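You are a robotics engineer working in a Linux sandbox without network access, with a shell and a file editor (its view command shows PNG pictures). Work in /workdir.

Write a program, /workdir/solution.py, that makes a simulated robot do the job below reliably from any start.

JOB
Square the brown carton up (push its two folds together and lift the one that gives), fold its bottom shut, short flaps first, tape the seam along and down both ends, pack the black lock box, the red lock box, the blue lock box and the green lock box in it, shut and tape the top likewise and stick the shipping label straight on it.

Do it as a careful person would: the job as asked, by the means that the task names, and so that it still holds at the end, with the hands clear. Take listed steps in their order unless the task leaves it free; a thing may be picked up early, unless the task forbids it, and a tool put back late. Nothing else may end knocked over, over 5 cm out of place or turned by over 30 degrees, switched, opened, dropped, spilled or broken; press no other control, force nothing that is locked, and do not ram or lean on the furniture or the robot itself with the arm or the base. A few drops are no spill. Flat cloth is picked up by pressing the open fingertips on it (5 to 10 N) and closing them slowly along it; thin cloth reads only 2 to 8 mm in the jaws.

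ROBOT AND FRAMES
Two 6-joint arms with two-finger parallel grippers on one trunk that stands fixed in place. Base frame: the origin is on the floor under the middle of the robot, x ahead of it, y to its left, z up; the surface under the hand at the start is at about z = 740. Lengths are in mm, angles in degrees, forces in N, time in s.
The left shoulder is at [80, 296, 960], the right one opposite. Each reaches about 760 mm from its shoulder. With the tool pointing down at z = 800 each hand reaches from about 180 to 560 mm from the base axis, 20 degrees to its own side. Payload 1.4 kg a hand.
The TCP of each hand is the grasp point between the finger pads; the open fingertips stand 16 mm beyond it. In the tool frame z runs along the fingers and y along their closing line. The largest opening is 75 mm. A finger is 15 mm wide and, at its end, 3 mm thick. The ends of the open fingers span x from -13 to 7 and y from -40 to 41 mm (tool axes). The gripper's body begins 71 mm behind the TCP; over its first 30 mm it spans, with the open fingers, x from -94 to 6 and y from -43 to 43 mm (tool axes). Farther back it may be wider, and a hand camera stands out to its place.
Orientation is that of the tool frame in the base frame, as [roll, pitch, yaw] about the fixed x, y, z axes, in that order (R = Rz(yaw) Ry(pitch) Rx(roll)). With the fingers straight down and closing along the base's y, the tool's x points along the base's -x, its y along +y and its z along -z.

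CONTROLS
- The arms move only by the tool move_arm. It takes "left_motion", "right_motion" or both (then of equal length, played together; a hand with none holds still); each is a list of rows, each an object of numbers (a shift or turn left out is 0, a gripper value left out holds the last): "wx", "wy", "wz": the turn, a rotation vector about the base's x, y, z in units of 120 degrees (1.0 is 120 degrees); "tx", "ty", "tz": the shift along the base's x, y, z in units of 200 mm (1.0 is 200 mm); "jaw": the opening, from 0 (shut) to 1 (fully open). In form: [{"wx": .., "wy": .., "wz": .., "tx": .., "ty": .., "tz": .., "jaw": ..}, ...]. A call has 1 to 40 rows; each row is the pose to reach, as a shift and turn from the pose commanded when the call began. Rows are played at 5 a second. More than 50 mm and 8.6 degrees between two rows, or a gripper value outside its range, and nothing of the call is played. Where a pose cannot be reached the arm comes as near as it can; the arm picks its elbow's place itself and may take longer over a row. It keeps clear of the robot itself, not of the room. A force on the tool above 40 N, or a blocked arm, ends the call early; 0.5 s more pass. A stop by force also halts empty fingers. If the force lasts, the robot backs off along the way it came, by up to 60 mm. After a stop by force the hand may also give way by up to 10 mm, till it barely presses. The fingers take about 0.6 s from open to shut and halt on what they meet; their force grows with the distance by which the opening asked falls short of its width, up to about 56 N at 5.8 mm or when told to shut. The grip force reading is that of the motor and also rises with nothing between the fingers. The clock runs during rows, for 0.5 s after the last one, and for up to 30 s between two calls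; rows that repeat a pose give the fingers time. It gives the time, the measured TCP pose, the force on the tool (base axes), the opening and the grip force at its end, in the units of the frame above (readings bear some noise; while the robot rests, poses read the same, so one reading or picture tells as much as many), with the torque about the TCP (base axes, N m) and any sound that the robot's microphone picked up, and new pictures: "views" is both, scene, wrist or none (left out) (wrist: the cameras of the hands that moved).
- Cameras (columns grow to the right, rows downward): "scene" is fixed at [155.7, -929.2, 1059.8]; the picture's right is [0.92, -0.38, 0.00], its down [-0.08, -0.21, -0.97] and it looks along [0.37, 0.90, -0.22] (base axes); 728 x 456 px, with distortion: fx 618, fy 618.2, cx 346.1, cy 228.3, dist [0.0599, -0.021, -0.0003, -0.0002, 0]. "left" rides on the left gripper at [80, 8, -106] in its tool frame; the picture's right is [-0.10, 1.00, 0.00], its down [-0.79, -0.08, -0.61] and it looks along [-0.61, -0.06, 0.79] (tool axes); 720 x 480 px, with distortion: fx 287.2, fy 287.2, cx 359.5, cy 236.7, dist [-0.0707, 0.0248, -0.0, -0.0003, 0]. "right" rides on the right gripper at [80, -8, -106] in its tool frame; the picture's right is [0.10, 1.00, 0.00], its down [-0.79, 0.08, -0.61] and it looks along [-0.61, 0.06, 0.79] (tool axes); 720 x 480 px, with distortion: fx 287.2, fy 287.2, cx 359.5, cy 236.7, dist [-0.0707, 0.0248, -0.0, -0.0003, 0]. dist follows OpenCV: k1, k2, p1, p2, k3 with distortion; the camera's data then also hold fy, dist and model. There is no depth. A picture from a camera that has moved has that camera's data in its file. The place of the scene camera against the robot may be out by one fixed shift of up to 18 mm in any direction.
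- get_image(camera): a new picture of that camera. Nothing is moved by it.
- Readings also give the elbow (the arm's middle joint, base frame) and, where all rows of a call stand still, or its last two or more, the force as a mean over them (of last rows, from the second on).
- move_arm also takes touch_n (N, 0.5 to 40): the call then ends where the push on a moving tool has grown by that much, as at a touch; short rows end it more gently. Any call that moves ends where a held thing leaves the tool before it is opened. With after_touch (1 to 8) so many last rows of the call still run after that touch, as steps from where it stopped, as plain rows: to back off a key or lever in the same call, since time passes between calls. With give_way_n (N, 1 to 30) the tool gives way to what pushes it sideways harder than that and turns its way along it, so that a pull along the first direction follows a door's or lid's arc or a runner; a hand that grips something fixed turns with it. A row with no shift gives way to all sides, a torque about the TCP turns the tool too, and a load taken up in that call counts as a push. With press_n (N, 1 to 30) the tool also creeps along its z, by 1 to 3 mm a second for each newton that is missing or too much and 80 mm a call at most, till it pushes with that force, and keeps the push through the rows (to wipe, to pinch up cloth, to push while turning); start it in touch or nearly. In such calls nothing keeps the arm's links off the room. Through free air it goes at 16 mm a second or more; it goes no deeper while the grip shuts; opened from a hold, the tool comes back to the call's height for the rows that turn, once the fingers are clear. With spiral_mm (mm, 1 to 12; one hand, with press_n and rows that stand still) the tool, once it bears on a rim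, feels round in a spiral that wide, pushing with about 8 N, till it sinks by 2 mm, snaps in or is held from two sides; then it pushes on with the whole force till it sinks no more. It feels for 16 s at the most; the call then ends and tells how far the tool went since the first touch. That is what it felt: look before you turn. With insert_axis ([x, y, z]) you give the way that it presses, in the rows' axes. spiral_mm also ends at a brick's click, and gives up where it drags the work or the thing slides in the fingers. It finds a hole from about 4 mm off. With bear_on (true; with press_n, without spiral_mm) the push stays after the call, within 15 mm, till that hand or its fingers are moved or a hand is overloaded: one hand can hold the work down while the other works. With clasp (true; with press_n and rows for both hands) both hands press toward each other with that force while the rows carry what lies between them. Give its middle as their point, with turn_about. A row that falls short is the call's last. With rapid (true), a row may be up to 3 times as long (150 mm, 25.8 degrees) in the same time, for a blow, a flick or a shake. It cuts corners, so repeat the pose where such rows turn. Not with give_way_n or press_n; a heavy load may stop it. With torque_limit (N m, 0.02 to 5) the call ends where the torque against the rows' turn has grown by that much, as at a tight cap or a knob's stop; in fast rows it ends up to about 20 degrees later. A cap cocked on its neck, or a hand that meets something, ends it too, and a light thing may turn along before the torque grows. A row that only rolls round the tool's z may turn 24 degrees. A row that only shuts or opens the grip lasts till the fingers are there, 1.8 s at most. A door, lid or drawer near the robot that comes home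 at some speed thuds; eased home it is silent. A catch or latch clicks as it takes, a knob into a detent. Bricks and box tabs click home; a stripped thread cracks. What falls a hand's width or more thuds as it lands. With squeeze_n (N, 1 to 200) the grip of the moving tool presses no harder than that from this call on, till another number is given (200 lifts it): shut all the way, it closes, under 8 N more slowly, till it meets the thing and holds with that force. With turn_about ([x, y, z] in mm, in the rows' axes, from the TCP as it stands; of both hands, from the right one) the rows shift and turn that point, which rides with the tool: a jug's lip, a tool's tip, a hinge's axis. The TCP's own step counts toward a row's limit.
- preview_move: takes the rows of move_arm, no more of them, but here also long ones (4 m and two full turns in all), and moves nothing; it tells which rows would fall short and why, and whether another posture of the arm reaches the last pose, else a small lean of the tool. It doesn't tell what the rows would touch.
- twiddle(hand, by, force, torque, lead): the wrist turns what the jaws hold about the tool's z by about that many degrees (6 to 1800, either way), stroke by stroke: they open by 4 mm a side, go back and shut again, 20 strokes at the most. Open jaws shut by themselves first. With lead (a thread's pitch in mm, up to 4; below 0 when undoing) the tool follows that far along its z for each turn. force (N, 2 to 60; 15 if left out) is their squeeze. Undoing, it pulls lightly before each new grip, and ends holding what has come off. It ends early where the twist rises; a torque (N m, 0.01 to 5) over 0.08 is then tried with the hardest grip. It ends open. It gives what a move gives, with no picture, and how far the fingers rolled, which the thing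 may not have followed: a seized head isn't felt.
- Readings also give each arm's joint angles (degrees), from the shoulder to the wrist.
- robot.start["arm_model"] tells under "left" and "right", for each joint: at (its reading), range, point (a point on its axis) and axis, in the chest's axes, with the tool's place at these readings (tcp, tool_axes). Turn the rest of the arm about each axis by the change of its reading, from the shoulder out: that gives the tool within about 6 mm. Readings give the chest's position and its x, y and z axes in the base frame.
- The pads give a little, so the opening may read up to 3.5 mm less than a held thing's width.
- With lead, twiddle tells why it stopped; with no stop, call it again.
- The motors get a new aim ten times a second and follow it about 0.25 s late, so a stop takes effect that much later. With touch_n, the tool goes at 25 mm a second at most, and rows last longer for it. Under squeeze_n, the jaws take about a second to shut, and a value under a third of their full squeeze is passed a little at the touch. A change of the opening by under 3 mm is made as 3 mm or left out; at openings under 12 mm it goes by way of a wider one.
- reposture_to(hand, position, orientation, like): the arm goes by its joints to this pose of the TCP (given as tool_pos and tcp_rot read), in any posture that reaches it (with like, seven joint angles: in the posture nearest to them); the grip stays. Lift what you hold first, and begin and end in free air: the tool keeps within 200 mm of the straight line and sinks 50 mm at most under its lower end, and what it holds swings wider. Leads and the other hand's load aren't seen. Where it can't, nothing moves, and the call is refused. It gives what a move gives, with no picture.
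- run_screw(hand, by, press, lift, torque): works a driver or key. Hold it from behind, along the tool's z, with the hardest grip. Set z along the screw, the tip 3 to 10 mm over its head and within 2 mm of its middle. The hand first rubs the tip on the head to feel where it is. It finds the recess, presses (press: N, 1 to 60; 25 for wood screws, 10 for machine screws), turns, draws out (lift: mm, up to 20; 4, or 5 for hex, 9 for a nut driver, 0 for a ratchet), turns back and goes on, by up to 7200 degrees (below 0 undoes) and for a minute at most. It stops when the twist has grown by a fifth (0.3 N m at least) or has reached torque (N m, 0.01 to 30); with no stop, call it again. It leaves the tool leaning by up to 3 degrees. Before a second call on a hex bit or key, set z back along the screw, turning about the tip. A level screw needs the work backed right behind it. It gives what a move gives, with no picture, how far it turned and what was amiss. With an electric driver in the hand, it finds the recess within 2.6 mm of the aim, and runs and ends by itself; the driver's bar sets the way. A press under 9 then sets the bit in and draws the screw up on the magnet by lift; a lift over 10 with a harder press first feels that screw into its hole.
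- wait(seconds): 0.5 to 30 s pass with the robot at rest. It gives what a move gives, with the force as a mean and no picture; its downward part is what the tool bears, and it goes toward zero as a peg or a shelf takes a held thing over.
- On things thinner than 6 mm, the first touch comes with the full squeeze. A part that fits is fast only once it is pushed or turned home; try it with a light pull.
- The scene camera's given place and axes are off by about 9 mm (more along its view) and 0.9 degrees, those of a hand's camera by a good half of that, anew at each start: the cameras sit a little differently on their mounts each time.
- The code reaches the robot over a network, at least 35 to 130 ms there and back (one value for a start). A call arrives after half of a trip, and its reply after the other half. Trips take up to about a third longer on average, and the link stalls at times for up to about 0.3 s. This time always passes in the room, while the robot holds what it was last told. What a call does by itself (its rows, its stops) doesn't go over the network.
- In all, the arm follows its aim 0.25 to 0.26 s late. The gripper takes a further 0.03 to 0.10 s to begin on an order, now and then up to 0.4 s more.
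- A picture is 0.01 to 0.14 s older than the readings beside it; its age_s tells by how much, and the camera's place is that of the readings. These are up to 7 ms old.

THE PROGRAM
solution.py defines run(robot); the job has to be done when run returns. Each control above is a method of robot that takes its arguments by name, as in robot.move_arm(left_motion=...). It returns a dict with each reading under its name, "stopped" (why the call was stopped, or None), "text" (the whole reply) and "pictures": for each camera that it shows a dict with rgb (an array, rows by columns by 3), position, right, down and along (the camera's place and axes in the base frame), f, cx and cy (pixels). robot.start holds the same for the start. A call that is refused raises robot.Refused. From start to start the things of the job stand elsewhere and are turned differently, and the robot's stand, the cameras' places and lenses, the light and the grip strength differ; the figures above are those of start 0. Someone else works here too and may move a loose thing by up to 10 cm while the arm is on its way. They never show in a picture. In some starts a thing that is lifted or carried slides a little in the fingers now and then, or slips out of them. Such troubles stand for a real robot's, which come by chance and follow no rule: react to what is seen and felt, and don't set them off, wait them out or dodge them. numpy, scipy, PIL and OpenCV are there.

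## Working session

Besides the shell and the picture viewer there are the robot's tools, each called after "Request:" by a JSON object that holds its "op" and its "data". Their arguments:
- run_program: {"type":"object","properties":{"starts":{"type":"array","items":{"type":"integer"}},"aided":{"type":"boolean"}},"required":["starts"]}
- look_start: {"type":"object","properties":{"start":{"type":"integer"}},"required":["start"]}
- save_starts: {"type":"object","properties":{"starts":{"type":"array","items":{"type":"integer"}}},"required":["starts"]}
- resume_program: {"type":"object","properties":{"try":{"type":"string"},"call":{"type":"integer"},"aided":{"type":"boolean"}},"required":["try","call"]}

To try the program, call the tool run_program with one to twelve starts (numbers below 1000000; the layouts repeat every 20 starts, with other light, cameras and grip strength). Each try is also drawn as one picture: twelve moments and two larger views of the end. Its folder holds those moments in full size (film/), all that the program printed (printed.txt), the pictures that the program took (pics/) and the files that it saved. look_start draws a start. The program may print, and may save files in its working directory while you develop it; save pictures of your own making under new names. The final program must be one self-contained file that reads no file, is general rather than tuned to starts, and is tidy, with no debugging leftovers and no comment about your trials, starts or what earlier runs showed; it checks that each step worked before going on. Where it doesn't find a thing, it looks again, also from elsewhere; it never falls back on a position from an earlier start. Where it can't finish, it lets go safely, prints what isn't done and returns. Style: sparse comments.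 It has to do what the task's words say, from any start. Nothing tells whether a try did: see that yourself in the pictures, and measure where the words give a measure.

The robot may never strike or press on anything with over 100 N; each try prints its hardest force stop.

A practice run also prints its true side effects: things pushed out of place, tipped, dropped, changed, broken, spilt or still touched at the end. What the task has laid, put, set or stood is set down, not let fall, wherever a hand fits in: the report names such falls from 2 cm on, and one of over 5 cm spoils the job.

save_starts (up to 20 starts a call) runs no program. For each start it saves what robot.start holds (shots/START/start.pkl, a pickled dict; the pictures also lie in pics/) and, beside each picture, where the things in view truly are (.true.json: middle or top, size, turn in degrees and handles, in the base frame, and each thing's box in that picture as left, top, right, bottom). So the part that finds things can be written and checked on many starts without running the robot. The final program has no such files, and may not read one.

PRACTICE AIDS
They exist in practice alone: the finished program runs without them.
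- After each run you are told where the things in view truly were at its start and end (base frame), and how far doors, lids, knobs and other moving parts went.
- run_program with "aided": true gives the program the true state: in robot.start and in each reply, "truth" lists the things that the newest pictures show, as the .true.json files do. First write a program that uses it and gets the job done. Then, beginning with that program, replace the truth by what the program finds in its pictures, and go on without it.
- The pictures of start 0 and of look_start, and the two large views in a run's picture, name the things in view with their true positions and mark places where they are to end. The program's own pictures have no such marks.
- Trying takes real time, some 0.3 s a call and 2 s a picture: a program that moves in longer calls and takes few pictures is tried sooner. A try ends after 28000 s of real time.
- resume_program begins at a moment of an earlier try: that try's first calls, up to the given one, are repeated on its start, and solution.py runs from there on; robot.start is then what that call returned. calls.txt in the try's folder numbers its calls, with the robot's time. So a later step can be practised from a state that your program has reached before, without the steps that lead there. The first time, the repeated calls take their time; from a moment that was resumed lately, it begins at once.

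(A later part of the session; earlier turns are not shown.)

```bash
cd /workdir/dev; cat job.py
```

```text
FLAT_OUTLINE = [-122, -261, 0], [122, 110, 36]
TIP_CORNERS = np.array([[x, y, 16.] for x in (-7, 6.5) for y in (-3, 3)])


class Job(Boxes):
    def on_wall(self, angle, x, R):
        """The fingertips under the fold that rises, in the flat carton's frame."""
        angle = np.asarray(angle, float)
        c, s = np.cos(np.radians(angle)), np.sin(np.radians(angle))
        r, out = np.interp(angle, [0, 45, 90, 110], [154.5, 149, 142, 138]), np.interp(angle, [0, 6, 45, 90], [1, 6, 7, 6])
        p = np.stack([0 * c, -109.5 - r * c - out * s, 4 + r * s - out * c], -1)
        return tip_at(p + x * X, turn(X, np.interp(angle, [20, 90], [0, 10])) @ R)

    def plan_square(self, C):
        """A way for the left fingertips in between the layers and a place for the right ones, in the carton's frame."""
        tilt, side, roll, y = combinations([28, 36, 45], np.arange(-50, 31, 10), [90, -90], [10, 40, 70, 95])
        way = np.array([[-136, 0, 80], [-136, 0, 0], [-114, 0, 0], [-112, 0, 3]]) + y[:, None, None] * Y
        pins = tip_at(way, facing(0, tilt, side, roll)[:, None])
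        with self.left.supposing(push=-12 * Z, width=0):
            q = self.left.joints(C @ pins[:, 1])
            borne = np.flatnonzero((self.on_table(apply(C, way[:, -1])) > 8) & (self.left.off_platform(fk('left', q + self.left.ahead(q))) > 0))
        bonus = 4 * (roll > 0) - tilt / 10 - np.abs(side + 15) / 8 - np.abs(y - 40) / 30
        left = self.ranked('left', C @ pins[borne], ('carton', 'table'), 0, bonus[borne], count=40)
        tilt, side, yaw, x = combinations([-10, 0, 10, 20, 30, 40], [3, 10], [-30, -15, 0, 15, 30], [-30, -15, 0, 15, 30])
        R = facing(yaw, tilt, side)
        arcs = self.on_wall([0, 0, 10, 30, 60, 90, 115, 135], x[:, None, None], R[:, None])
        arcs[:, :2, :3, 3] += [[0, -6, 90], [0, -6, 0]]
        right = self.ranked('right', C @ arcs, ('carton', 'table'), 0, -np.abs(yaw) / 6 - np.abs(tilt - 10) / 12 - np.abs(x + 15) / 20, count=40)
        score, i, j = self.pair({'left': C @ pins[borne][:, [0] + [3] * 7], 'right': C @ arcs}, {'left': left, 'right': right})
        print('square', placing(C), left[:1], right[:1], score)  # dev
        return (pins[borne[i]], x[j], R[j]) if score > 18 and self.plan_stand(carton_pose(*placing(C) - [6, 0, 0]))[0] > -3 else None

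    def flat_place(self):
        """A place to which the flat carton can be drawn and where, with few boxes moved, there is room to square it up."""
        C, blocks, fixed = self.flat, self.blocks, ('carton', 'platform', *COLOURS)
        moves = np.transpose(combinations(np.arange(-100, 221, 20), np.arange(-100, 181, 20), np.arange(-60, 61, 10)))
        goals, lagging = (pose(apply(C, -75 * Y) + moves * [1, 1, 0], turn(Z, moves[:, 2] * share) @ C[:3, :3]) @ pose(75 * Y) for share in (1, .3))
        room, off = self.room_for(goals, *FLAT_OUTLINE, fixed), np.array([placing(G) for G in goals]) - FLAT_PLACE
        crowd = sum(self.box_gap(inv(goals) @ B, [block(pose(), *FLAT_OUTLINE)]) < 20 for B in self.boxes.values())
        cost = norm(moves * [1, 1, 2], axis=1) / 2 + norm(off * [1, .7, 2.5], axis=1) + 5 * np.maximum(np.abs(off[:, 2]) - 12, 0) + 40 * crowd
        usable = np.flatnonzero((room > 8) & (goals[:, 0, 3] > 448) & (self.on_table(apply(goals, [-122, 40, 0])) > 20))
        least, t = min(self.room_for(C, *FLAT_OUTLINE, fixed) - 2, 8), np.linspace(0, 1, 8)
        free = (goals[i] for i in usable[np.argsort((cost - 3 * np.minimum(room, 25))[usable])[:400]]
                if self.room_for(np.r_[blend(C, goals[i], t), blend(C, lagging[i], t)], *FLAT_OUTLINE, fixed).min() > least)
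        self.blocks = {name: b for name, b in blocks.items() if name not in COLOURS}
        G = next((G for G, attempt in zip(free, range(10)) if self.plan_square(G) and self.plan_square(shifted(G, -12 * X))), None)
        self.blocks = blocks
        return G

    def slide_flat(self):
        """Moves the boxes that are in the way, then the flat carton to a better place."""
        G = self.flat_place()
        if G is None:
            raise Failed('no room to square the carton up')
        way = [block(F, [-135, -275, 0], [130, 120, 36]) for F in blend(self.flat, G, [.3, .65, 1])]
        for colour in sorted(COLOURS, key=lambda c: self.box_gap(self.boxes[c], way)):
            if self.box_gap(self.boxes[colour], way) < 5 or not self.plan_square(G):
                self.move_box(colour, self.free_places(colour, [*way, block(G, [-190, -270, 0], [140, 150, 36])]))
        self.find_flat()
        if not near(self.flat, G, 8, 4):
            self.drag_flat(G)
            self.put_flat(G)
            self.find_flat()

    def drag_flat(self, G):
        """Spread fingertips, pressed on the flat carton, draw it to G."""
        C = self.flat
        azimuth, tilt, x, y = combinations(np.arange(-120, 121, 20), np.arange(-20, 61, 10), [-25, 0, 25], [-110, -75, -40])
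        holds = inv(C) @ tip_at(apply(C, np.c_[x, y, 0 * x + 8]), facing(azimuth, tilt))
        ways = shifted(blend(C, G, [0, 0, .5, 1, 1]) @ holds[:, None], np.outer([50, 0, 0, 0, 50], Z))
        ease = -np.abs(tilt) / 5 - np.hypot(x, y + 75) / 15
        self.park(*HANDS)
        found = [(score, h, i) for h in HANDS for score, i in self.ranked(h, ways, ('carton', 'table'), 70, ease, False, 8, 20)]
        if not found:
            raise Failed('the flat carton is out of reach')
        score, h, i = max(found)
        print('drag', placing(C), placing(G), h, score, azimuth[i], tilt[i], x[i], y[i])  # dev
        way, along = ways[i], unit(ways[i, 3, :3, 3] - ways[i, 1, :3, 3] + 1e-6)
        self.travel(**{h: way[0]}, jaw={h: 70})
        self.go(**{h: shifted(way[1], 3 * Z)}, speed=60)
        self.go(**{h: way[1]}, rows=4, push={h: -8 * Z})
        self.stay(h, push={h: 2 * along - 8 * Z})
        self.go(**{h: way[2:4]}, speed=40, spin=15, hold=1)
        for pull in (3.5, 5, 6.5, 8):
            if 4 < self.arms[h].lag @ along < 45:
                self.go(**{h: way[3]}, rows=3, push={h: pull * along - 8 * Z}, hold=1)
        self.stay(h, push={h: 0 * Z})
        self.go(**{h: way[4]})

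    def skim(self, h, T, force, height):
        """Feels for the table at T, then holds the fingertips this far above it. Gives by how much the table seems higher than it is."""
        self.go(**{h: shifted(T, [[0, 0, 40], [0, 0, 5]])}, speed=55)
        self.go(**{h: T}, rows=4, push={h: -force * Z})
        table = np.clip(self.arms[h].tip[2] - TABLE, -2, 5)
        self.go(**{h: shifted(T, (table + height + 4) * Z)}, rows=3, push={h: 0 * Z})
        self.go(**{h: shifted(T, (table + height) * Z)}, hold=1)
        print('skim', h, round(table, 1), self.arms[h].tip[2] - TABLE)  # dev
        return table

    def pin_down(self, pin, height):
        """The left fingertips slide in over the lower layer and press. Gives how high they then rest."""
        table = self.skim('left', pin[1], 12, height)
        self.go(left=shifted(pin[2], (table + height) * Z), speed=25)
        self.go(left=pin[3], rows=4, push={'left': -12 * Z})
        print('pin', height, round(table, 1), round(self.left.tip[2] - TABLE - table, 1), apply(inv(self.flat), self.left.tip))  # dev
        return self.left.tip[2] - TABLE - table

    def lift_fold(self, at, toward):
        """Presses the right fingertips against the far fold and lifts it by friction; harder where it slips off."""
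        start = shifted(at(0)[0], -6 * self.flat[:3, 1] - 3 * Z)
        for force in (5, 6.5, 8):
            edge = shifted(at(0), (self.skim('right', start, 6, 1.5) - 1.5) * Z)
            push = force * unit((toward - start[:3, 3]) * [1, 1, 0])
            self.go(left=self.left.goal, right=edge, speed=10, push={'right': push, 'left': -12 * Z - push / 2})
            self.go(right=at(6), speed=35, push={'right': push + 1.5 * Z})
            self.go(right=at(12, 20, 30), speed=35)
            self.state('lift', force, self.right.exerted() @ self.flat[:3, :3], self.right.lag @ self.flat[:3, :3])  # dev
            if self.right.exerted() @ unit(push) > .4 * force:
                return True
            self.go(right=shifted(start, 70 * Z), push={'right': 0 * Z})
        return False

    def raise_walls(self, x, R, toward):
        """Lifts the far fold, over the upright until the walls stay square. False where they do not follow."""
        C, shape, squared = self.flat, carton_shape(True, FLAP), False
        at = lambda *angles: C @ self.on_wall(angles, x, R)
        if not self.lift_fold(at, toward):
            return False
        self.go(right=at(40, 50, 60), speed=60, push={'right': C[:3, 1]})
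        self.state()  # dev
        for hold in (55, 90, 120):
            self.go(right=at(*np.linspace(60, 138, 8)[1:]), speed=110, hold=hold, push={'right': -Z})
            self.go(left=self.left.goal, right=at(*np.linspace(138, 60, 8)[1:]), speed=70, hold=2, push={'right': 0 * Z}, views='wrist')
            views = self.seen()
            fits = [shape.fit(views, [*placing(C @ pose(WIDE / 2 * np.sin(np.radians(s)) * Y)), s, 0, 0, 0, 0]) for s in range(-28, 21, 8)]
            p, share, length = max(fits, key=lambda f: f[1] * f[2])
            print('walls', p, share, length, self.wall_angle())  # dev
            squared = share > .55 and length > 600
            if not squared or p[3] > -2:
                break
        if squared:
            self.shear = p[3]
            self.put_carton(carton_pose(*p[:3]))
        return squared

    def square(self):
        """Holds the lower layer down and lifts the fold that gives; once more where the walls sink back."""
        height = 4.5
        for attempt in range(14):
            flat = self.carton is None
            if not flat:
                self.find_carton()
                self.flat = place(self.carton_place) @ pose(-WIDE / 2 * np.sin(np.radians(self.shear)) * Y)
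                print('shear', self.shear)  # dev
                if self.shear > -4 - attempt / 2:
                    return
            plan, find = self.plan_square(self.flat), self.find_flat if flat else self.find_carton
            if plan is None and not flat:
                return
            if plan is None or flat and abs(placing(self.flat)[2]) > 21 + 4 * attempt + 15 * self.doubt:
                self.slide_flat()
                continue
            pin, x, R = plan
            self.make_room([block(self.flat, [-130, -115, 0], [155, 115, 36])])
            if not self.arrive({'left': self.flat @ pin[0], 'right': self.flat @ shifted(self.on_wall(0, x, R), [0, -6, 90])}, find, jaw={h: 0 for h in HANDS}):
                continue
            pin = self.flat @ pin
            rise = self.pin_down(pin, height)
            squared = 1.3 < rise < 5.2 and self.raise_walls(x, R, pin[3, :3, 3])
            self.go(left=shifted(pin[3], -70 * pin[3, :3, 2]), right=self.above('right', 40), push={'left': 0 * Z})
            height += .9 * (rise < 1.3) - .8 * (rise > 5.2)
            if not squared:
                find()
        raise Failed('the carton cannot be squared up')

    def on_flap(self, side, angles, along, R, r=62.):
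        """Tool poses with the shut fingertips on the outside of a flap."""
        F = self.carton @ flap_pose(side, np.asarray(angles, float))
        return tip_at(apply(F, np.stack(np.broadcast_arrays(6., along, r), -1)), R, [-1.5, 0, 12])

    def plan_stand(self, K, below=FLAP, sag=4.):
        """How good a hold there is, the carton's way from lying to standing at the work place, the hand for it and that hand's way."""
        goal, t = carton_pose(*placing(self.work), TALL / 2 + below), np.linspace(0, 1, 9)[1:]
        start = bearing(K[:3, 1]) - 90
        y, swing, roll, off = combinations([-50, -25, 0, 25, 50], [-55, -45, -30, -15, 0, 15, 30, 45, 55], [90, -90], [0, -10, -20])
        path = pose(blend(K, goal, t)[:, :3, 3], turn(Z, start + np.interp(t, [.2, 1], [0, wrap(bearing(goal[:3, 0]) - start, 180)])) @ turn(Y, 90 * t - 90))
        path = shifted(path, (TABLE + np.interp(t, [.3, .6], [0, 15]) - apply(path[:, None], outline(below))[..., 2].min(-1))[:, None] * Z)
        end = pose(goal[:3, 3], path[-1:, :3, :3])
        grips = pose(y[:, None] * Y + 54 * Z, turn(X, swing) @ DOWN @ turn(Z, roll))
        first = K @ pose(flap_pose(0, 0)[:3, 3]) @ pose(54 * Z, turn(-Y, off)) @ pose(-54 * Z) @ grips
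        carried = np.r_[path, end, end] @ flap_pose(0, np.r_[np.interp(t, [0, .4], [-12, -sag]), -sag, 0]) @ grips[:, None]
        ways = np.concatenate([(first @ pose(-55 * Z))[:, None], first[:, None], carried, carried[:, -1:] @ pose(-45 * Z)], 1)
        flaps, found = [b for name, b in carton_blocks(K, (0, 0, 0, 0), below).items() if 'flap' in name], []
        for h in HANDS:
            free = np.flatnonzero(np.min([block_gap(*self.arms[h].balls(first, 30), *b) for b in flaps], 0) > 2)
            bonus = (off / 4 - np.abs(y) / 20 - np.abs(swing) / 20)[free]
            found += [(score, h, free[i]) for score, i in self.ranked(h, ways[free], ('carton', *COLOURS), 20, bonus, count=40)]
        score, h, i = max(found, default=(-99, None, 0))
        self.info = round(score, 1), y[i], swing[i], roll[i], off[i]  # dev
        return score, path, h, ways[i]

    def lying_places(self, below):
        """Places at which the carton can lie before it is stood up, best first."""
        places = [self.work @ pose(x * X) for x in (36, 56, 76)]
        return sorted(places, key=lambda F: -min(self.plan_stand(carton_pose(*placing(F)), below)[0], 6))

    def stand_up(self):
        """Takes the lying carton by its upper long flap, lets it swing under the hand and stands it at the work place."""
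        score, path, h, way = self.plan_stand(self.carton, self.below)
        if score < (5 if self.doubt else -3):
            better = self.lying_places(self.below)[0]
            if not near(place(self.carton_place), better, 12, 5) and self.shift_carton(better):
                return
            if score < -3:
                raise Failed('no hold to stand the carton up by')
        print('stand', h, self.info)  # dev
        self.make_room([block(K, *outline(self.below)[[0, -1]]) for K in path])
        self.park(self.other(h).hand)
        if not self.arrive({h: way[0]}, self.find_carton, jaw={h: 36}):
            return
        self.go(**{h: way[1]}, speed=60)
        self.stay(h, jaw={h: 0}, hold=4, squeeze_n=25)
        if 1 < self.arms[h].width < 6:
            self.put_carton(carton_pose(*placing(self.work), TALL / 2 + self.below), below=self.below)
            self.go(**{h: way[2:-3]}, speed=100, spin=30, hold=3)
            self.go(**{h: way[-3]}, speed=30)
            self.go(**{h: way[-2]}, spin=20, hold=2)
            self.state(self.arms[h].width)  # dev
            if self.arms[h].width < 1:
                raise Failed('the carton has left the fingers')
        self.stay(h, jaw={h: 36}, hold=3)
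        self.go(**{h: self.arms[h].goal @ pose(-45 * Z)}, speed=80)
        self.find_carton()

    def clasp(self, path, legs, goal, below, force=11.):
        """Takes the carton's end walls between two fingertips at the first of these frames and carries it through the others. False where out of reach."""
        azimuth, tilt, roll = combinations(np.arange(-60, 61, 15), np.arange(30, 80, 7), np.arange(0, 360, 15))
        ways, ranks, points = {}, {}, {}
        for h, s in SIDE.items():
            R = facing(azimuth - 90 * s, tilt, 0, roll)
            depth = s * R[:, 1] @ TIP_CORNERS.T
            points[h], depth = TIP_CORNERS[depth.argmin(1)], np.sort(depth, 1)
            holds = tip_at(s * LONG / 2 * Y, R, points[h])
            aside = shifted(holds, 25 * s * Y)
            ways[h] = np.concatenate([path @ holds[:, None], path[[0, -1]] @ aside[:, None]], 1)
            body = hand_balls(h, 0)
            off = s * apply(holds[:, None], body[:, :3])[..., 1] - body[:, 3] - LONG / 2
            free = np.flatnonzero((off > .1 * (16 - body[:, 2]) - 4).all(1))
            bonus = 6 * np.minimum(depth[:, 1] - depth[:, 0], 1.5) - np.abs(azimuth) / 20 - np.maximum(tilt - 58, 0)
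            ranks[h] = [(score, free[i]) for score, i in self.ranked(h, ways[h][free], ('carton', *self.packed), 0, bonus[free], count=40)]
        score, *chosen = self.pair(ways, ranks)
        if chosen[0] is None:
            return False
        print('lay', score, [(azimuth[i], tilt[i], roll[i]) for i in chosen], [r[0] for r in ranks.values()])  # dev
        at = lambda k: {h: ways[h][i, k] for h, i in zip(HANDS, chosen)}
        inward = lambda k, n: {h: -n * s * path[k, :3, 1] for h, s in SIDE.items()}
        if not self.arrive(at(-2), self.find_carton, jaw={h: 0 for h in HANDS}):
            return True
        for h, i in zip(HANDS, chosen):
            self.arms[h].point = points[h][i]
        self.go(**at(0), speed=25)
        for leg, hold in (([0], 1), *legs):
            self.go(**at(leg), speed=28, spin=12, rows=8, push=inward(leg[-1], force), hold=hold)
            self.state(self.count, self.left.lag, self.right.lag)  # dev
            if abs(norm(self.left.tip - self.right.tip) - LONG) > 18:
                raise Failed('the carton has left the fingertips')
        self.go(**at(len(path) - 1), rows=6, push=inward(-1, 0))
        self.go(**at(-1), speed=50)
        self.left.point = self.right.point = TIP
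        self.put_carton(goal, OPEN if below != self.below else self.flaps.values(), below)
        self.find_carton()
        return True

    def shift_carton(self, F):
        """Slides the carton over the table to a place, between both hands or, where they do not reach, with a push toward it."""
        height = max(self.carton[2, 3], TABLE + 70)
        start = place(self.carton_place)
        moved = lambda G, K=self.carton: G @ inv(start) @ K
        self.make_room([self.zone, block(moved(F), *outline(self.below)[[0, -1]])])
        if self.clasp(shifted(blend(start, F, [0, .5, 1]), (height - TABLE) * Z), [([1, 2], 2)], moved(F), self.below):
            return True
        half, top = np.array([WIDE, LONG, 0]) / 2, self.below + TALL + FLAP * (not self.shut)
        body = np.transpose(combinations(np.linspace(-58, 58, 6), np.linspace(-93, 93, 9), np.linspace(18, top - 16, 8), [21]))
        touches = np.array([[*(heading(a) + s * heading(a + 90)) * half + max(self.below + 15, 50) * Z, *heading(a)] for a in SIDES for s in (-.75, 0, .75)])
        worth = lambda G: -np.dot(apart(G, F), [.3, 1.2])
        plan = not self.lying and self.plan_nudge('carton', start, 0 * Z, body, touches, [25, 45, 70], worth, worth(start) + 3)
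        if plan:
            self.park(*HANDS)
            self.nudge(plan, lambda G: self.put_carton(moved(G), self.flaps.values(), self.below), self.find_carton)
        return bool(plan)

    def lay_down(self, pivot=-40.):
        """Lifts the standing carton off its middle, so that it swings over, and lays it down with its open end near."""
        self.make_room([self.zone])
        for F in self.lying_places(2):
            goal = carton_pose(*placing(F))
            path = blend(self.carton @ pose(pivot * X), goal @ pose(-pivot * X, turn(Y, 90)), [0, .3, .4, 1, 1])
            path[1:-1, 2, 3] = TABLE + np.array([156, 178, 134])
            if self.clasp(path, [([1, 2], 8), ([3, 4], 0)], goal, 2):
                return
        if not self.shift_carton(self.work):
            raise Failed('no hold to turn the carton by')

    def set_up(self):
        """Brings the carton to stand at the work place, with the end that is to be worked on up."""
        for attempt in range(8):
            if self.lying:
                self.stand_up()
            elif self.taped and self.below == FLAP:
                self.lay_down()
            elif near(place(self.carton_place), self.work, 45, 10) or not self.shift_carton(self.work):
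                return
        raise Failed('the carton does not stand in its place')
```

```bash
cd /workdir/dev; cat space.py motion.py
```

```text
def finger_balls(width):
    rows = ((14, 2, 4.5, -4), (7, 2.5, 4, -11), (0, 3, 3.5, -17), (-10, 4.5, 2, -26), (-21, 6, .5, -35), (-39, 10, -3, -58), (-56, 12, -5, -88))
    return np.array([[x, s * (width / 2 + r), z, r] for z, r, a, b in rows for x in np.linspace(a, b, int((a - b) / (r + 9)) + 2) for s in (1, -1)])


def hand_balls(hand, width):
    """Spheres (x, y, z, radius) that cover the gripper and its camera, in the tool frame."""
    rail = [[x, y, -76, 11] for x in np.linspace(-84, -4, 5) for y in (-33, -11, 11, 33)]
    motor = [[-44, 0, z, 30] for z in (-112, -138, -166)] + [[-84, 0, -96, 14]]
    camera = [[x, 4 * SIDE[hand], -118, 7] for x in range(-5, 66, 10)] + [[88, 8 * SIDE[hand], -116, 21]]
    return np.r_[finger_balls(width), rail, motor, camera]


LINK_BALLS = ((1, [[0, 0, z, 42] for z in (70, 135, 200, 264)]), (2, [[x, 0, 63, 41] for x in (50, 100, 150, 200, 240)]),
              (3, [[0, 0, 0, 42], [30, 0, 35, 39], [58, 0, 63, 39], [74, 0, 35, 30], [74, 0, 75, 30]]))


def balls(hand, T, on_tool):
    frames = chain(hand, ik(hand, T)[0])[:6] + [T]
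    parts = [(frames[link][..., None, :, :], np.array(b, float)) for link, b in LINK_BALLS + ((6, on_tool),)]
    return np.concatenate([apply(F, b[:, :3]) for F, b in parts], -2), np.concatenate([b[:, 3] for F, b in parts])


def guarded(P, r):
    """The robot's own guard takes the links to be thicker than they are."""
    return P, r + 18 * (np.arange(len(r)) < 14)


def block(T, lo, hi):
    lo, hi = np.array(lo, float), np.array(hi, float)
    return T @ pose((lo + hi) / 2), (hi - lo) / 2


def block_gap(P, r, frame, half):
    d = np.abs(apply(inv(frame), P)) - half
    return (norm(np.maximum(d, 0), axis=-1) + np.minimum(d.max(-1), 0) - r).min(-1)


def ball_gap(P, r, Q, s):
    d = (P * P).sum(-1)[..., None] + (Q * Q).sum(-1)[..., None, :] - 2 * P @ Q.swapaxes(-1, -2)
    return (np.sqrt(np.maximum(d, 0)) - r[:, None] - s).min((-1, -2))


FURNITURE = {'table': block(pose(), [-500, -1500, 0], [1500, 1500, TABLE]),
             'platform': block(pose(), [-200, -420, 0], [163, 420, 912]),
             'trunk': block(pose(), [-200, -200, 900], [30, 200, 1500]),
             'left foot': block(pose([60, 300, 900]), [-55, -55, 0], [55, 55, 100]),
             'right foot': block(pose([60, -300, 900]), [-55, -55, 0], [55, 55, 100])}


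STIFFNESS = np.array([80., 80, 80, 10, 10, 10])
STICTION = np.array([.25, .7, .6, .65, .6, .45])
TIP = np.array([-1.5, 0, 16.5])
NOTHING = np.zeros((0, 4))


class Failed(Exception):
    pass


class Stopped(Failed):
    pass


def facing(yaw=0, tilt=0, side=0, roll=0):
    """Tool axes: fingers down, tilted forward, swung to the left, rolled, and all that turned about the vertical."""
    return turn(Z, yaw) @ turn(X, side) @ turn(-Y, tilt) @ DOWN @ turn(Z, roll)


def tip_at(p, R, point=TIP):
    return pose(p, R) @ pose(-np.asarray(point, float))


RESTS = {h: pose([60, 300 * s, 0], turn(Z, s * np.arange(0, 81, 10))) @ pose([180, 30 * s, 990], facing(0, 15)) for h, s in SIDE.items()}


class Arm(ArmModel):
    """An arm's wanted joints, with the leads that make up for joint friction and for the force to be exerted."""

    def __init__(self, hand, read):
        super().__init__(hand)
        self.read = self.aim = read
        self.q = ik(hand, read)[0]
        self.lead, self.push, self.point = np.zeros(6), np.zeros(3), TIP
        self.width, self.jaw, self.held = 75., 75., NOTHING

    @property
    def now(self):
        q = ik(self.hand, self.read)[0]
        return self.placed(q - self.par[12:18] * (self.lever(q) @ self.push))

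    @property
    def goal(self):
        return self.placed(self.q)

    @property
    def tip(self):
        return apply(self.now, self.point)

    @property
    def lag(self):
        return apply(self.goal, self.point) - self.tip

    @property
    def gripping(self):
        return self.jaw == 0 and self.width > .8

    @property
    def idle(self):
        return self.load is None and not self.push.any() and not self.gripping

    def balls(self, T, width=None):
        return balls(self.hand, T, np.r_[hand_balls(self.hand, self.width if width is None else width), self.held])

    def hold(self, grip, balls, middle=(0, 0, 0), mass=0):
        """Takes on a thing, given by its spheres and its weight in its own frame, in which the tool is at grip."""
        self.load = (6, apply(inv(grip), middle), mass)
        self.held = np.c_[apply(inv(grip), balls[:, :3]), balls[:, 3]]

    @contextmanager
    def supposing(self, **values):
        before = {name: getattr(self, name) for name in values}
        self.__dict__.update(values)
        try:
            yield
        finally:
            self.__dict__.update(before)

    def drop(self):
        self.held, self.load, self.point = NOTHING, None, TIP

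    def lever(self, q):
        frames = chain(self.hand, q)
        A, O = joint_axes(self.hand, frames)
        return np.cross(A, apply(frames[6], self.point)[..., None, :] - O) / 1000

    def borne(self, q):
        return weight_torques(self.hand, q) - weight_torques(self.hand, q, self.load) if self.load else 0

    def step(self, q, push):
        """The next aim. The push is eased where the robot would take the arm to be blocked, or to meet its platform."""
        self.lead, self.q = np.clip(self.lead + 2 * (q - self.q), -.8 * STICTION, .8 * STICTION), q
        for share in np.linspace(1, .6, 9) if push.any() else [0]:
            self.push = share * push
            aim = fk(self.hand, np.clip(q + self.lead + self.ahead(q), LOW, HIGH))
            if not share or np.degrees(np.abs(self.lever(q) @ self.push / STIFFNESS)).max() < 21.5 and self.off_platform(aim) > 3:
                break
        return aim

    def off_platform(self, T):
        P, r = balls(self.hand, T, hand_balls(self.hand, self.width))
        return block_gap(P[..., 4:, :], r[4:], *FURNITURE['platform'])

    def ahead(self, q):
        torque = self.lever(q) @ self.push
        return np.degrees((torque + self.borne(q)) / STIFFNESS) + self.par[12:18] * torque

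    def exerted(self):
        """The force on the surroundings, from how far the joints trail their aim."""
        q = ik(self.hand, self.read)[0]
        torque = STIFFNESS * np.radians(ik(self.hand, self.aim)[0] - q - self.lead) - self.borne(q)
        w = 1 / (STIFFNESS * np.radians(STICTION))
        return np.linalg.lstsq(self.lever(q) * w[:, None], torque * w, rcond=None)[0]

    def within_reach(self, T):
        room = self.room(T)
        if room.min() < 0:
            raise Failed(f'the {self.hand} hand cannot reach {T[room.argmin(), :3, 3].round()}')
        return self.joints(T)


class Body:
    """Both arms, moved in the true base frame."""

    def __init__(self, robot):
        self.robot, self.reply = robot, robot.start
        self.arms = {h: Arm(h, self.reading(h)) for h in HANDS}
        self.left, self.right = self.arms['left'], self.arms['right']
        self.blocks, self.carrying, self.doubt = dict(FURNITURE), None, 0

    def reading(self, h):
        return pose(self.reply[h + '_tool_pos'], Rotation.from_euler('xyz', self.reply[h + '_tcp_rot'], degrees=True).as_matrix())

    def take(self, reply):
        self.reply = reply
        for h, arm in self.arms.items():
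            arm.read, arm.width = self.reading(h), reply[h + '_gripper_width']

    def view(self, h):
        arm = self.arms[h]
        view = View(self.reply['pictures'][h], h, arm.read, arm.width)
        view.T = arm.camera(view.read, view.told)
        return view

    def other(self, h):
        return self.right if h == 'left' else self.left

    def arm_gap(self, left, right, widths=(None, None)):
        """Room between the arms, both as they truly stand and as the robot's own guard reckons."""
        true, aimed = [], []
        for arm, T, width in zip((self.left, self.right), (left, right), widths):
            q = arm.joints(T)
            true += arm.balls(T, width)
            with arm.supposing(held=NOTHING):
                aimed += guarded(*arm.balls(fk(arm.hand, q + arm.ahead(q)), width))
        return np.minimum(ball_gap(*true), ball_gap(*aimed) - 10)

    def gaps(self, h, T, skip=(), width=None, alone=False):
        """Room between an arm and each thing, itself and, last, the other arm."""
        P, r = self.arms[h].balls(T, width)
        gaps = [block_gap(P[..., 4:, :], r[4:], *b) for name, b in self.blocks.items() if not name.startswith(skip)]
        gaps.append(ball_gap(P[..., :4, :], r[:4], P[..., 9:, :], r[9:]) + 10)
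        if not alone:
            gaps.append(ball_gap(*guarded(P, r), *guarded(*self.other(h).balls(self.other(h).goal))) - 15)
        return np.array(gaps)

    def clearance(self, *args):
        return self.gaps(*args).min(0)

    def play(self, paths, jaw=None, push=None, hold=0, views=None, **options):
        n = max(len(p) for p in paths.values())
        options = {'squeeze_n': 200, **options} if jaw else options
        aims = {}
        for h, path in paths.items():
            arm = self.arms[h]
            arm.jaw = (jaw or {}).get(h, arm.jaw)
            before, after = arm.push, np.asarray((push or {}).get(h, arm.push), float)
            aims[h] = [arm.step(path[min(i, len(path) - 1)], before + (after - before) * min(1, (i + 1) / n)) for i in range(n + hold)]
        rows, last = [], {h: self.arms[h].aim for h in paths}
        for i in range(n + hold):
            parts = int(max(max(np.array(apart(last[h], aims[h][i])) / [49, 8.4]) for h in paths)) + 1
            rows += [{h: blend(last[h], aims[h][i], (k + 1) / parts) for h in paths} for k in range(parts)]
            last = rows[-1]
        for k in range(0, len(rows), 40):
            args = dict(options, views=views) if views and k + 40 >= len(rows) else dict(options)
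            for h in paths:
                arm, args[h + '_motion'] = self.arms[h], []
                A = arm.aim
                for row in rows[k:k + 40]:
                    arm.aim = T = row[h]
                    v = np.r_[rotvec(T[:3, :3] @ A[:3, :3].T) / 120, (T[:3, 3] - A[:3, 3]) / 200]
                    args[h + '_motion'].append(dict(zip(('wx', 'wy', 'wz', 'tx', 'ty', 'tz'), map(float, v))))
                    if h in (jaw or {}):
                        args[h + '_motion'][-1]['jaw'] = float(np.clip(jaw[h] / 75, 0, 1))
            self.take(self.robot.move_arm(**args))
            if self.reply['stopped'] or any('out of reach' in key for key in self.reply):
                reason = self.reply['stopped']
                for h in HANDS if reason else paths:
                    self.aim_anew(h)
                raise Stopped(reason or 'an arm fell short of its aim')

    def aim_anew(self, h):
        """After a stop the robot's own aim is not known; it is set to where the hand is."""
        arm = self.arms[h]
        arm.aim, arm.q, arm.lead = arm.read, ik(h, arm.read)[0], np.zeros(6)
        aim = arm.step(arm.q, 0 * Z)
        with suppress(self.robot.Refused):
            self.take(self.robot.reposture_to(hand=h, position=aim[:3, 3].tolist(), like=list(self.reply[h + '_joint angles']),
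                                              orientation=Rotation.from_matrix(aim[:3, :3]).as_euler('xyz', degrees=True).tolist()))
            arm.aim = aim

    def go(self, left=None, right=None, speed=150., spin=38., rows=1, **options):
        """Straight moves through the given poses; two hands keep step with each other."""
        given = {h: np.reshape(g, (-1, 4, 4)) for h, g in zip(HANDS, (left, right)) if g is not None}
        goals = {h: np.concatenate([[self.arms[h].goal], g]) for h, g in zip(given, np.broadcast_arrays(*given.values()))}
        steps = [apart(g[:-1], g[1:]) for g in goals.values()]
        times = np.r_[0, np.cumsum(np.max([np.maximum(d / speed, a / spin) for d, a in steps], 0) + 1e-4)]
        at = np.interp(np.linspace(0, times[-1], max(int(5 * times[-1]) + 1, rows) + 1)[1:], times, np.arange(len(times)))
        index = np.minimum(at.astype(int), len(times) - 2)
        return self.play({h: self.arms[h].within_reach(np.array([blend(g[i], g[i + 1], a - i) for i, a in zip(index, at)]))
                          for h, g in goals.items()}, **options)

    def stay(self, *hands, **options):
        return self.play({h: [self.arms[h].q] for h in hands}, **options)

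    def release(self, h, width):
        """Lets the surface take the weight over, then opens."""
        self.arms[h].drop()
        self.carrying = None
        with suppress(Stopped):
            self.stay(h, hold=1)
        self.stay(h, jaw={h: width}, hold=2)

    def above(self, h, height):
        """The hand's pose raised, and leant as far as its reach demands."""
        arm = self.arms[h]
        out = np.cross(unit((arm.goal[:3, 3] - [60, 300 * SIDE[h], 0]) * [1, 1, 0]), Z)
        T = pose(arm.goal[:3, 3] + height * Z, turn(out, np.arange(0, 31, 3)) @ arm.goal[:3, :3])
        return T[np.argmax(np.minimum(arm.room(T), 3))]

    def between(self, h, a, b, speed=230., spin=40.):
        T = fk(h, np.linspace(a, b, 11))
        d, turned = apart(T[:-1], T[1:])
        return np.linspace(a, b, int(50 * max(d.max() / speed, turned.max() / spin)) + 2)[1:]

    def route(self, h, goal, skip=(), width=None):
        print('   TIGHT', h, self.count, ([n for n in self.blocks if not n.startswith(skip)] + ['self', 'other'])[self.gaps(h, goal, skip, width).argmin()], self.clearance(h, goal, skip, width).round()) if self.clearance(h, goal, skip, width) < -3 else 0  # dev
        ends = [(goal if hand == h else self.arms[hand].goal)[None] for hand in HANDS]
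        free = self.clearance(h, goal, skip, width, True) > -14 and self.arm_gap(*ends)[0] > -8
        for margin, rise in ((25, 70), (18, 70), (12, 100), (18, 500), (5, 150), (5, 500), (0, 500)) if free else ():
            path = self.search(h, goal, skip, width, margin, rise)
            if path is not None:
                return path
        raise Failed(f'no free way for the {h} hand to {goal[:3, 3].round()}')

    def search(self, h, goal, skip, width, margin, rise):
        """The shortest free way in joint space over at most two out of many random stops, which are not much higher than its ends."""
        arm, rng = self.arms[h], np.random.default_rng([margin, rise, self.doubt])
        ends = np.array([arm.goal, goal])
        a, b = arm.q, arm.within_reach(ends[1:])[0]
        tight = self.gaps(h, ends, skip, width)[:, None] - 3

        def clear(q):
            T = arm.placed(q)
            need = (tight + margin / 80 * norm(T[:, None, :3, 3] - ends[:, :3, 3], axis=-1)).min(2)
            return (self.gaps(h, T, skip, width) - np.minimum(need, margin)).min(0)

        if clear(self.between(h, a, b, 80, 20)).min() >= 0:
            return self.between(h, a, b)

        def passable(A, B):
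            A, B = np.broadcast_arrays(A, B)
            ok = np.ones(len(A), bool)
            for t in (8, 1, 15, 4, 12, 2, 6, 10, 14, 3, 5, 7, 9, 11, 13):
                if ok.any():
                    ok[ok] = clear(A[ok] + (B - A)[ok] * t / 16) >= 0
            return ok

        T = blend(*ends, np.clip(rng.uniform(-.6, 1.6, 240), 0, 1))
        shift = rng.uniform(0, 160, (240, 1)) * Z - rng.uniform(0, 70, (240, 1)) * T[:, :3, 2] + rng.normal(0, 1, (240, 3)) * rng.uniform(20, 70, (240, 1))
        T = pose(T[:, :3, 3] + shift, turn(rng.normal(0, 8, (240, 3))) @ T[:, :3, :3])
        loose = a + (b - a) * rng.random((120, 1)) + rng.normal(0, 1, (120, 6)) * rng.uniform(5, 35, (120, 1))
        stops = np.r_[arm.joints(T[arm.room(T) > 0]), loose[((loose > LOW + 5) & (loose < HIGH - 8)).all(1) & (loose[:, 2] > 25)]]
        stops = stops[(clear(stops) > 0) & (arm.placed(stops)[:, 2, 3] < ends[:, 2, 3].max(initial=1000) + rise)]
        A, B = np.r_[[a], stops[passable(a, stops)]], np.r_[[b], stops[passable(b, stops)]]
        far = lambda d: norm(d * [2, 2, 1.5, 1, 1, .7], axis=-1)
        order = np.argsort((far(A - a)[:, None] + far(A[:, None] - B) + far(B - b)).ravel())
        for part in (order[:80], order[80:1600:12], rng.permutation(order)[:200]):
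            i, j = np.divmod(part, len(B))
            ok = passable(A[i], B[j])
            for p, q in zip(A[i[ok]], B[j[ok]]):
                legs = [leg for leg in ((a, p), (p, q), (q, b)) if far(leg[0] - leg[1]) > 0]
                if all(clear(self.between(h, *leg, 80, 20)).min() >= -2 for leg in legs):
                    return np.concatenate([self.between(h, *leg) for leg in legs])
        return None

    def free_route(self, h, goal, skip, width):
        """A route, for which the other arm steps aside if it is idle and in the way."""
        arm, other = self.arms[h], self.other(h)
        if other.idle:
            if self.gaps(h, goal, skip, width)[-1] > 8:
                with suppress(Failed):
                    return self.route(h, goal, skip, width)
            with arm.supposing(q=arm.joints(goal)):
                aside = self.resting_pose(other.hand)
            print('   aside', other.hand, self.count, aside[:3, 3])  # dev
            self.play({other.hand: self.route(other.hand, aside)})
        return self.route(h, goal, skip, width)

    def travel(self, left=None, right=None, skip=(), **options):
        """Free moves round all known things; both hands at once where their ways stay apart."""
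        goals = {h: g for h, g in zip(HANDS, (left, right)) if g is not None}
        widths = {h: max(self.arms[h].width, options.get('jaw', {}).get(h, 0)) for h in goals}
        if len(goals) == 1:
            (h, goal), = goals.items()
            return self.play({h: self.free_route(h, goal, skip, widths[h])}, **options)
        first = max(HANDS, key=lambda h: self.clearance(h, goals[h], skip))
        second, arm = self.other(first).hand, self.arms[first]
        paths = {first: self.route(first, goals[first], skip, widths[first])}
        with arm.supposing(q=paths[first][-1]):
            paths[second] = self.route(second, goals[second], skip, widths[second])
        for delay in range(0, len(paths[first]) + 4, 4):
            both = {first: paths[first], second: np.r_[np.tile(self.arms[second].q, (delay, 1)), paths[second]]}
            rows = np.arange(max(map(len, both.values())))
            gap = self.arm_gap(*[self.arms[h].placed(both[h][np.minimum(rows, len(both[h]) - 1)]) for h in HANDS])
            if gap.min() >= min(25, gap[0], gap[-1]) - 2:
                break
        return self.play(both, **options)

    def resting_pose(self, h):
        return RESTS[h][np.argmax(np.minimum(self.clearance(h, RESTS[h]), 35))]

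    def park(self, *hands):
        goals = {h: self.resting_pose(h) for h in hands if apart(self.arms[h].goal, RESTS[h])[0].min() > 5}
        if goals:
            self.travel(**goals)

    def ranked(self, h, T, skip=(), width=None, bonus=0., alone=True, most=15, count=200):
        """The tool paths T[i] that are within reach and free, best first, with their scores. After trouble the choice is varied."""
        room = np.minimum(self.arms[h].room(T).min(1), 15)
        bonus = bonus - np.random.default_rng(self.doubt).uniform(0, 3 * self.doubt, len(T))
        steady = np.abs(np.diff(ik(h, T)[0], axis=1)).max((1, 2), initial=0) < 45
        order = np.argsort(-room - bonus)
        order = order[((room > 2) & steady)[order]]
        found = []
        for k in range(0, min(len(order), 1600), 40):
            i = order[k:k + 40]
            gap = self.clearance(h, T[i], skip, width, alone).min(1)
            found += [(min(r, g / most * 15) + b, j) for j, r, g, b in zip(i, room[i], gap, bonus[i]) if g > 0]
            if len(found) >= count:
                break
        return sorted(found, reverse=True)

    def pair(self, paths, ranks, widths=(0, 0)):
        """Of two hands' ranked paths, the best two that keep apart."""
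        pairs = sorted(((a + b, i, j) for a, i in ranks['left'] for b, j in ranks['right']), reverse=True)
        pairs = np.array(pairs[:60] + pairs[60::max(len(pairs) // 240, 1)]).reshape(-1, 3)
        best = (-999, None, None)
        for k in range(0, len(pairs), 20):
            score, i, j = pairs[k:k + 20].T
            i, j = i.astype(int), j.astype(int)
            gap = self.arm_gap(paths['left'][i], paths['right'][j], widths).min(1)
            score = np.where(gap > 4, score + np.minimum(gap, 20), -999)
            best = max(best, (score.max(), i[score.argmax()], j[score.argmax()]), key=lambda b: b[0])
        return best
```

```bash
cd /workdir/dev; cat core.py; cat main.py; grep -n "right_holds" -r gun.py fold.py label.py pack.py; sed -n '/def right_holds/,/^$/p' fold.py gun.py label.py
```

```text
from contextlib import contextmanager, suppress
from functools import cached_property, partial

import numpy as np
import cv2
from scipy.optimize import least_squares
from scipy.spatial.transform import Rotation

HANDS = ('left', 'right')
X, Y, Z = np.eye(3)
norm = np.linalg.norm


def unit(v):
    return np.asarray(v, float) / norm(v, axis=-1, keepdims=True)


def turn(axis, deg=None):
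    v = np.asarray(axis, float) if deg is None else unit(axis) * np.asarray(deg, float)[..., None]
    return Rotation.from_rotvec(v.reshape(-1, 3), degrees=True).as_matrix().reshape(v.shape + (3,))


def rotvec(R):
    return Rotation.from_matrix(R.reshape(-1, 3, 3)).as_rotvec(degrees=True).reshape(R.shape[:-1])


def pose(p=(0, 0, 0), R=np.eye(3)):
    p = np.asarray(p, float)
    T = np.zeros(np.broadcast_shapes(p.shape[:-1], R.shape[:-2]) + (4, 4))
    T[..., :3, :3], T[..., :3, 3], T[..., 3, 3] = R, p, 1
    return T


def inv(T):
    R = T[..., :3, :3].swapaxes(-1, -2)
    return pose(-(R @ T[..., :3, 3:])[..., 0], R)


def apply(T, pts):
    pts = np.asarray(pts, float)
    if T.ndim == 2:
        return pts @ T[:3, :3].T + T[:3, 3]
    return (T[..., :3, :3] @ pts[..., None])[..., 0] + T[..., :3, 3]


def shifted(T, d):
    return pose(T[..., :3, 3] + d, T[..., :3, :3])


def blend(A, B, a):
    a = np.asarray(a, float)[..., None]
    return pose(A[:3, 3] * (1 - a) + B[:3, 3] * a, turn(a * rotvec(B[:3, :3] @ A[:3, :3].T)) @ A[:3, :3])


def apart(A, B):
    cos = ((A[..., :3, :3] * B[..., :3, :3]).sum((-1, -2)) - 1) / 2
    return norm(A[..., :3, 3] - B[..., :3, 3], axis=-1), np.degrees(np.arccos(np.clip(cos, -1, 1)))


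def near(A, B, mm, degrees):
    return np.less(apart(A, B), (mm, degrees)).all()


def axes(z, x=None, y=None):
    z = unit(z)
    if x is not None:
        y = np.cross(z, x)
    x = unit(np.cross(y, z))
    return np.c_[x, np.cross(z, x), z]


def heading(deg):
    return np.array([np.cos(np.radians(deg)), np.sin(np.radians(deg)), 0.])


def bearing(v):
    return np.degrees(np.arctan2(v[1], v[0]))


def wrap(deg, period=360.):
    return (deg + period / 2) % period - period / 2


def combinations(*values):
    return [a.ravel() for a in np.meshgrid(*values, indexing='ij')]


DOWN = axes(-Z, x=-X)
LOW = np.array([-148., -88, 2, -88, 2, -118])
HIGH = np.array([173., 118, 175, 88, 178, 118])
SIDE = {'left': 1., 'right': -1.}
WRIST_TO_TCP = np.array([44., 0., 166.3])


def hinge(p, k, deg):
    T = np.zeros(np.shape(deg) + (4, 4))
    i, j = (k + 1) % 3, (k + 2) % 3
    T[..., i, i] = T[..., j, j] = np.cos(np.radians(deg))
    T[..., j, i] = np.sin(np.radians(deg))
    T[..., i, j] = -T[..., j, i]
    T[..., k, k], T[..., :3, 3], T[..., 3, 3] = 1, p, 1
    return T


FLANGE = pose(R=turn(Y, 90)) @ pose(WRIST_TO_TCP)


def chain(hand, q):
    """The frames of an arm's six links and of its tool."""
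    s, q = SIDE[hand], np.moveaxis(q, -1, 0)
    out = [hinge([60, 300 * s, 960], 2, -s * q[0])]
    for joint in (([20, 0, 0], 1, q[1]), ([0, 0, 264], 1, q[2] - 90), ([245, 0, 60], 1, q[3]),
                  ([74, 0, 0], 2, s * (q[4] - 90)), ([0, 0, 0], 0, -s * q[5])):
        out.append(out[-1] @ hinge(*joint))
    return out + [out[-1] @ FLANGE]


def fk(hand, q):
    return chain(hand, q)[-1]


def ik(hand, T):
    """Joint angles for a tool pose, and by how much (mm) the arm could still stretch."""
    s = SIDE[hand]
    x, y, z = np.moveaxis(apply(T, -WRIST_TO_TCP) - [60, 300 * s, 960], -1, 0)
    yaw = np.arctan2(y, x)
    L = hinge(0, 2, -np.degrees(yaw)) @ T
    side = np.arcsin(np.clip(L[..., 1, 2], -1, 1))
    pitch = np.arctan2(-L[..., 2, 2], L[..., 0, 2])
    roll = np.arctan2(L[..., 1, 0], L[..., 1, 1])
    r, z = np.hypot(x, y) - 20 - 74 * np.cos(pitch), z + 74 * np.sin(pitch)
    d, fore = np.hypot(r, z), np.hypot(245, 60)
    spare = 264 + fore - d
    d = np.clip(d, 20, 264 + fore)
    q1 = np.arctan2(r, z) - np.arccos(np.clip((264 ** 2 + d * d - fore ** 2) / (528 * d), -1, 1))
    q2 = np.arccos(np.clip((d * d - 264 ** 2 - fore ** 2) / (528 * fore), -1, 1)) + np.arctan2(60, 245)
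    q = np.degrees(np.stack([-s * yaw, q1, q2, wrap(pitch - q1 - q2 + np.pi / 2, 2 * np.pi), np.pi / 2 + s * side, -s * roll], -1))
    return q, spare


LINK_MASSES = ((1, [0, 0, 132], 1.47), (2, [122, 0, 50], .98), (3, [50, 0, 20], .47), (4, [20, 0, 0], .4),
               (5, [90, 0, 0], .5), (6, [80, 0, -106], .08))


def joint_axes(hand, frames):
    s = SIDE[hand]
    local = (-s * Z, Y, Y, Y, s * Z, -s * X)
    return np.stack([T[..., :3, :3] @ a for T, a in zip(frames, local)], -2), np.stack([T[..., :3, 3] for T in frames[:6]], -2)


def weight_torques(hand, q, load=None):
    frames = chain(hand, q)
    A, O = joint_axes(hand, frames)
    tau = 0
    for link, centre, mass in LINK_MASSES + ((load,) if load else ()):
        r = apply(frames[link], centre)[..., None, :] - O
        tau = tau + 9.81e-3 * mass * (A[..., 1] * r[..., 0] - A[..., 0] * r[..., 1]) * (np.arange(6) <= link)
    return tau


class ArmModel:
    """Maps motor readings to true poses: joint offsets (6), camera mount (6), joint give per N m (6), base (6)."""
    MEAN = np.array([0.] * 12 + [0, .05, .05, .5, .9, 1.] + [0, -.9, 0, 0, 0, 0])
    SPREAD = np.array([3, 2, 2, 4, 3, 6] + [.5] * 3 + [3.5] * 3 + [1e-3, .04, .08, .3, .4, .3] + [.5, .5, 1e-3] + [30.] * 3)

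    def __init__(self, hand):
        self.hand = hand
        self.par = self.MEAN.copy()
        self.load = None

    def base(self):
        foot = pose([60, 300 * SIDE[self.hand], 960])
        return foot @ pose(self.par[21:], turn(self.par[18:21])) @ inv(foot)

    def error(self, q):
        return self.par[:6] + self.par[12:18] * weight_torques(self.hand, q, self.load)

    def placed(self, q):
        return self.base() @ fk(self.hand, q + self.error(q))

    def true(self, read):
        return self.placed(ik(self.hand, read)[0])

    def joints(self, true):
        q = ik(self.hand, inv(self.base()) @ true)[0]
        return q - self.error(q - self.par[:6])

    def room(self, true):
        """Degrees left to the nearest joint limit; negative where the pose is out of reach."""
        q, spare = ik(self.hand, inv(self.base()) @ true)
        q = q - self.par[:6]
        return np.min([(q - LOW).min(-1), (HIGH - q).min(-1), np.where(spare < 0, spare - 8, 99), q[..., 2] - 22], 0)

    def camera(self, read, told):
        mount = inv(read) @ told
        return self.true(read) @ mount @ pose(self.par[9:12], turn(self.par[6:9]))


class Packer(LabelJob):
    def back_off(self, h):
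        arm, height = self.arms[h], 70
        if arm.load is None:
            arm.point = TIP
            if arm.gripping:
                self.stay(h, jaw={h: arm.width + 24}, hold=2)
        if self.carton is not None and (np.abs(apply(inv(self.carton), arm.tip)[:2]) < [WIDE / 2, LONG / 2]).all():
            height = max(height, self.carton[2, 3] + TALL / 2 + FLAP + 30 - arm.tip[2])
        for goal in (lambda: self.above(h, 15) @ pose(-15 * Z), lambda: self.above(h, height)):
            with suppress(Failed):
                self.go(**{h: goal()}, speed=60)

    def recover(self):
        """Takes the force off, backs both hands away, sets down what they hold and finds what may have moved."""
        thing, lost = self.carrying, False
        h = 'left' if self.left.load else 'right'
        self.stay(*HANDS, push={h: 0 * Z for h in HANDS}, hold=3)
        if thing not in (None, 'label') and self.arms[h].width < 15:
            F = place(placing(self.arms[h].now @ inv(self.grip)))
            self.put_gun(F @ ON_EDGE[0]) if thing == 'gun' else self.put_box(thing, F)
            self.release(h, 0)
            lost = True
        for hand in HANDS:
            self.back_off(hand)
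        if self.carton is not None:
            with suppress(Failed):
                self.inspect_carton()
        if thing == 'gun':
            self.find_gun() if lost else self.lay_gun(self.gun)
        elif thing in COLOURS:
            self.seek_box(thing) if lost else self.set_box(h, self.boxes[thing])
        self.park(*HANDS)

    def seal(self, end):
        """Folds the upper end shut and tapes it; once more where the tape broke."""
        for last in (False, True):
            if self.taped == end:
                self.ready_gun()
                self.find_carton()
                self.set_up()
                self.fold()
                self.fetch_gun()
                self.tape(last)
                self.lay_gun(self.gun)
        self.find_carton()
        print('sealed', self.taped, self.shut)  # dev
        if not self.shut:
            self.taped = end
            raise Failed('the tape does not hold')

    def turn_over(self):
        self.ready_gun()
        self.set_up()

    def steps(self):
        return (('looking the table over', self.survey), ('making room', self.choose_work_place), ('squaring the carton up', self.square),
                ('standing it on end', self.set_up), ('folding and taping the bottom', partial(self.seal, 0)), ('turning it over', self.turn_over),
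                ('packing the boxes', self.pack), ('folding and taping the top', partial(self.seal, 1)), ('labelling', self.put_label_on),
                ('putting the tape gun back', self.return_gun), ('clearing the hands', lambda: self.park(*HANDS)))

    def work_through(self):
        steps, trouble = self.steps(), (Failed, self.robot.Refused)
        for k, (name, step) in enumerate(steps):
            if not self.first <= k < self.last: continue  # dev
            for self.doubt in range(5):
                try:
                    print('STEP', k, name, self.count, self.reply['time'], round(time.process_time()))  # dev
                    step()
                    break
                except trouble as reason:
                    print(f'Trouble with {name}: {reason}')
                    print('TROUBLE at', self.count)  # dev
                for retry in range(2):
                    with suppress(*trouble):
                        self.recover()
                        break
                    print('RECOVERY failed', self.count)  # dev
            else:
                with suppress(*trouble):
                    if self.carrying == 'label':
                        self.put_label_back()
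                    self.park(*HANDS)
                return print('Not done: ' + ', '.join(name for name, step in steps[k:]))
        print('DONE', self.count, self.reply['time'])  # dev
pack.py:89:            found = self.right_holds(colour, self.boxes[colour] @ both, np.tile(score, 2), 10)
```

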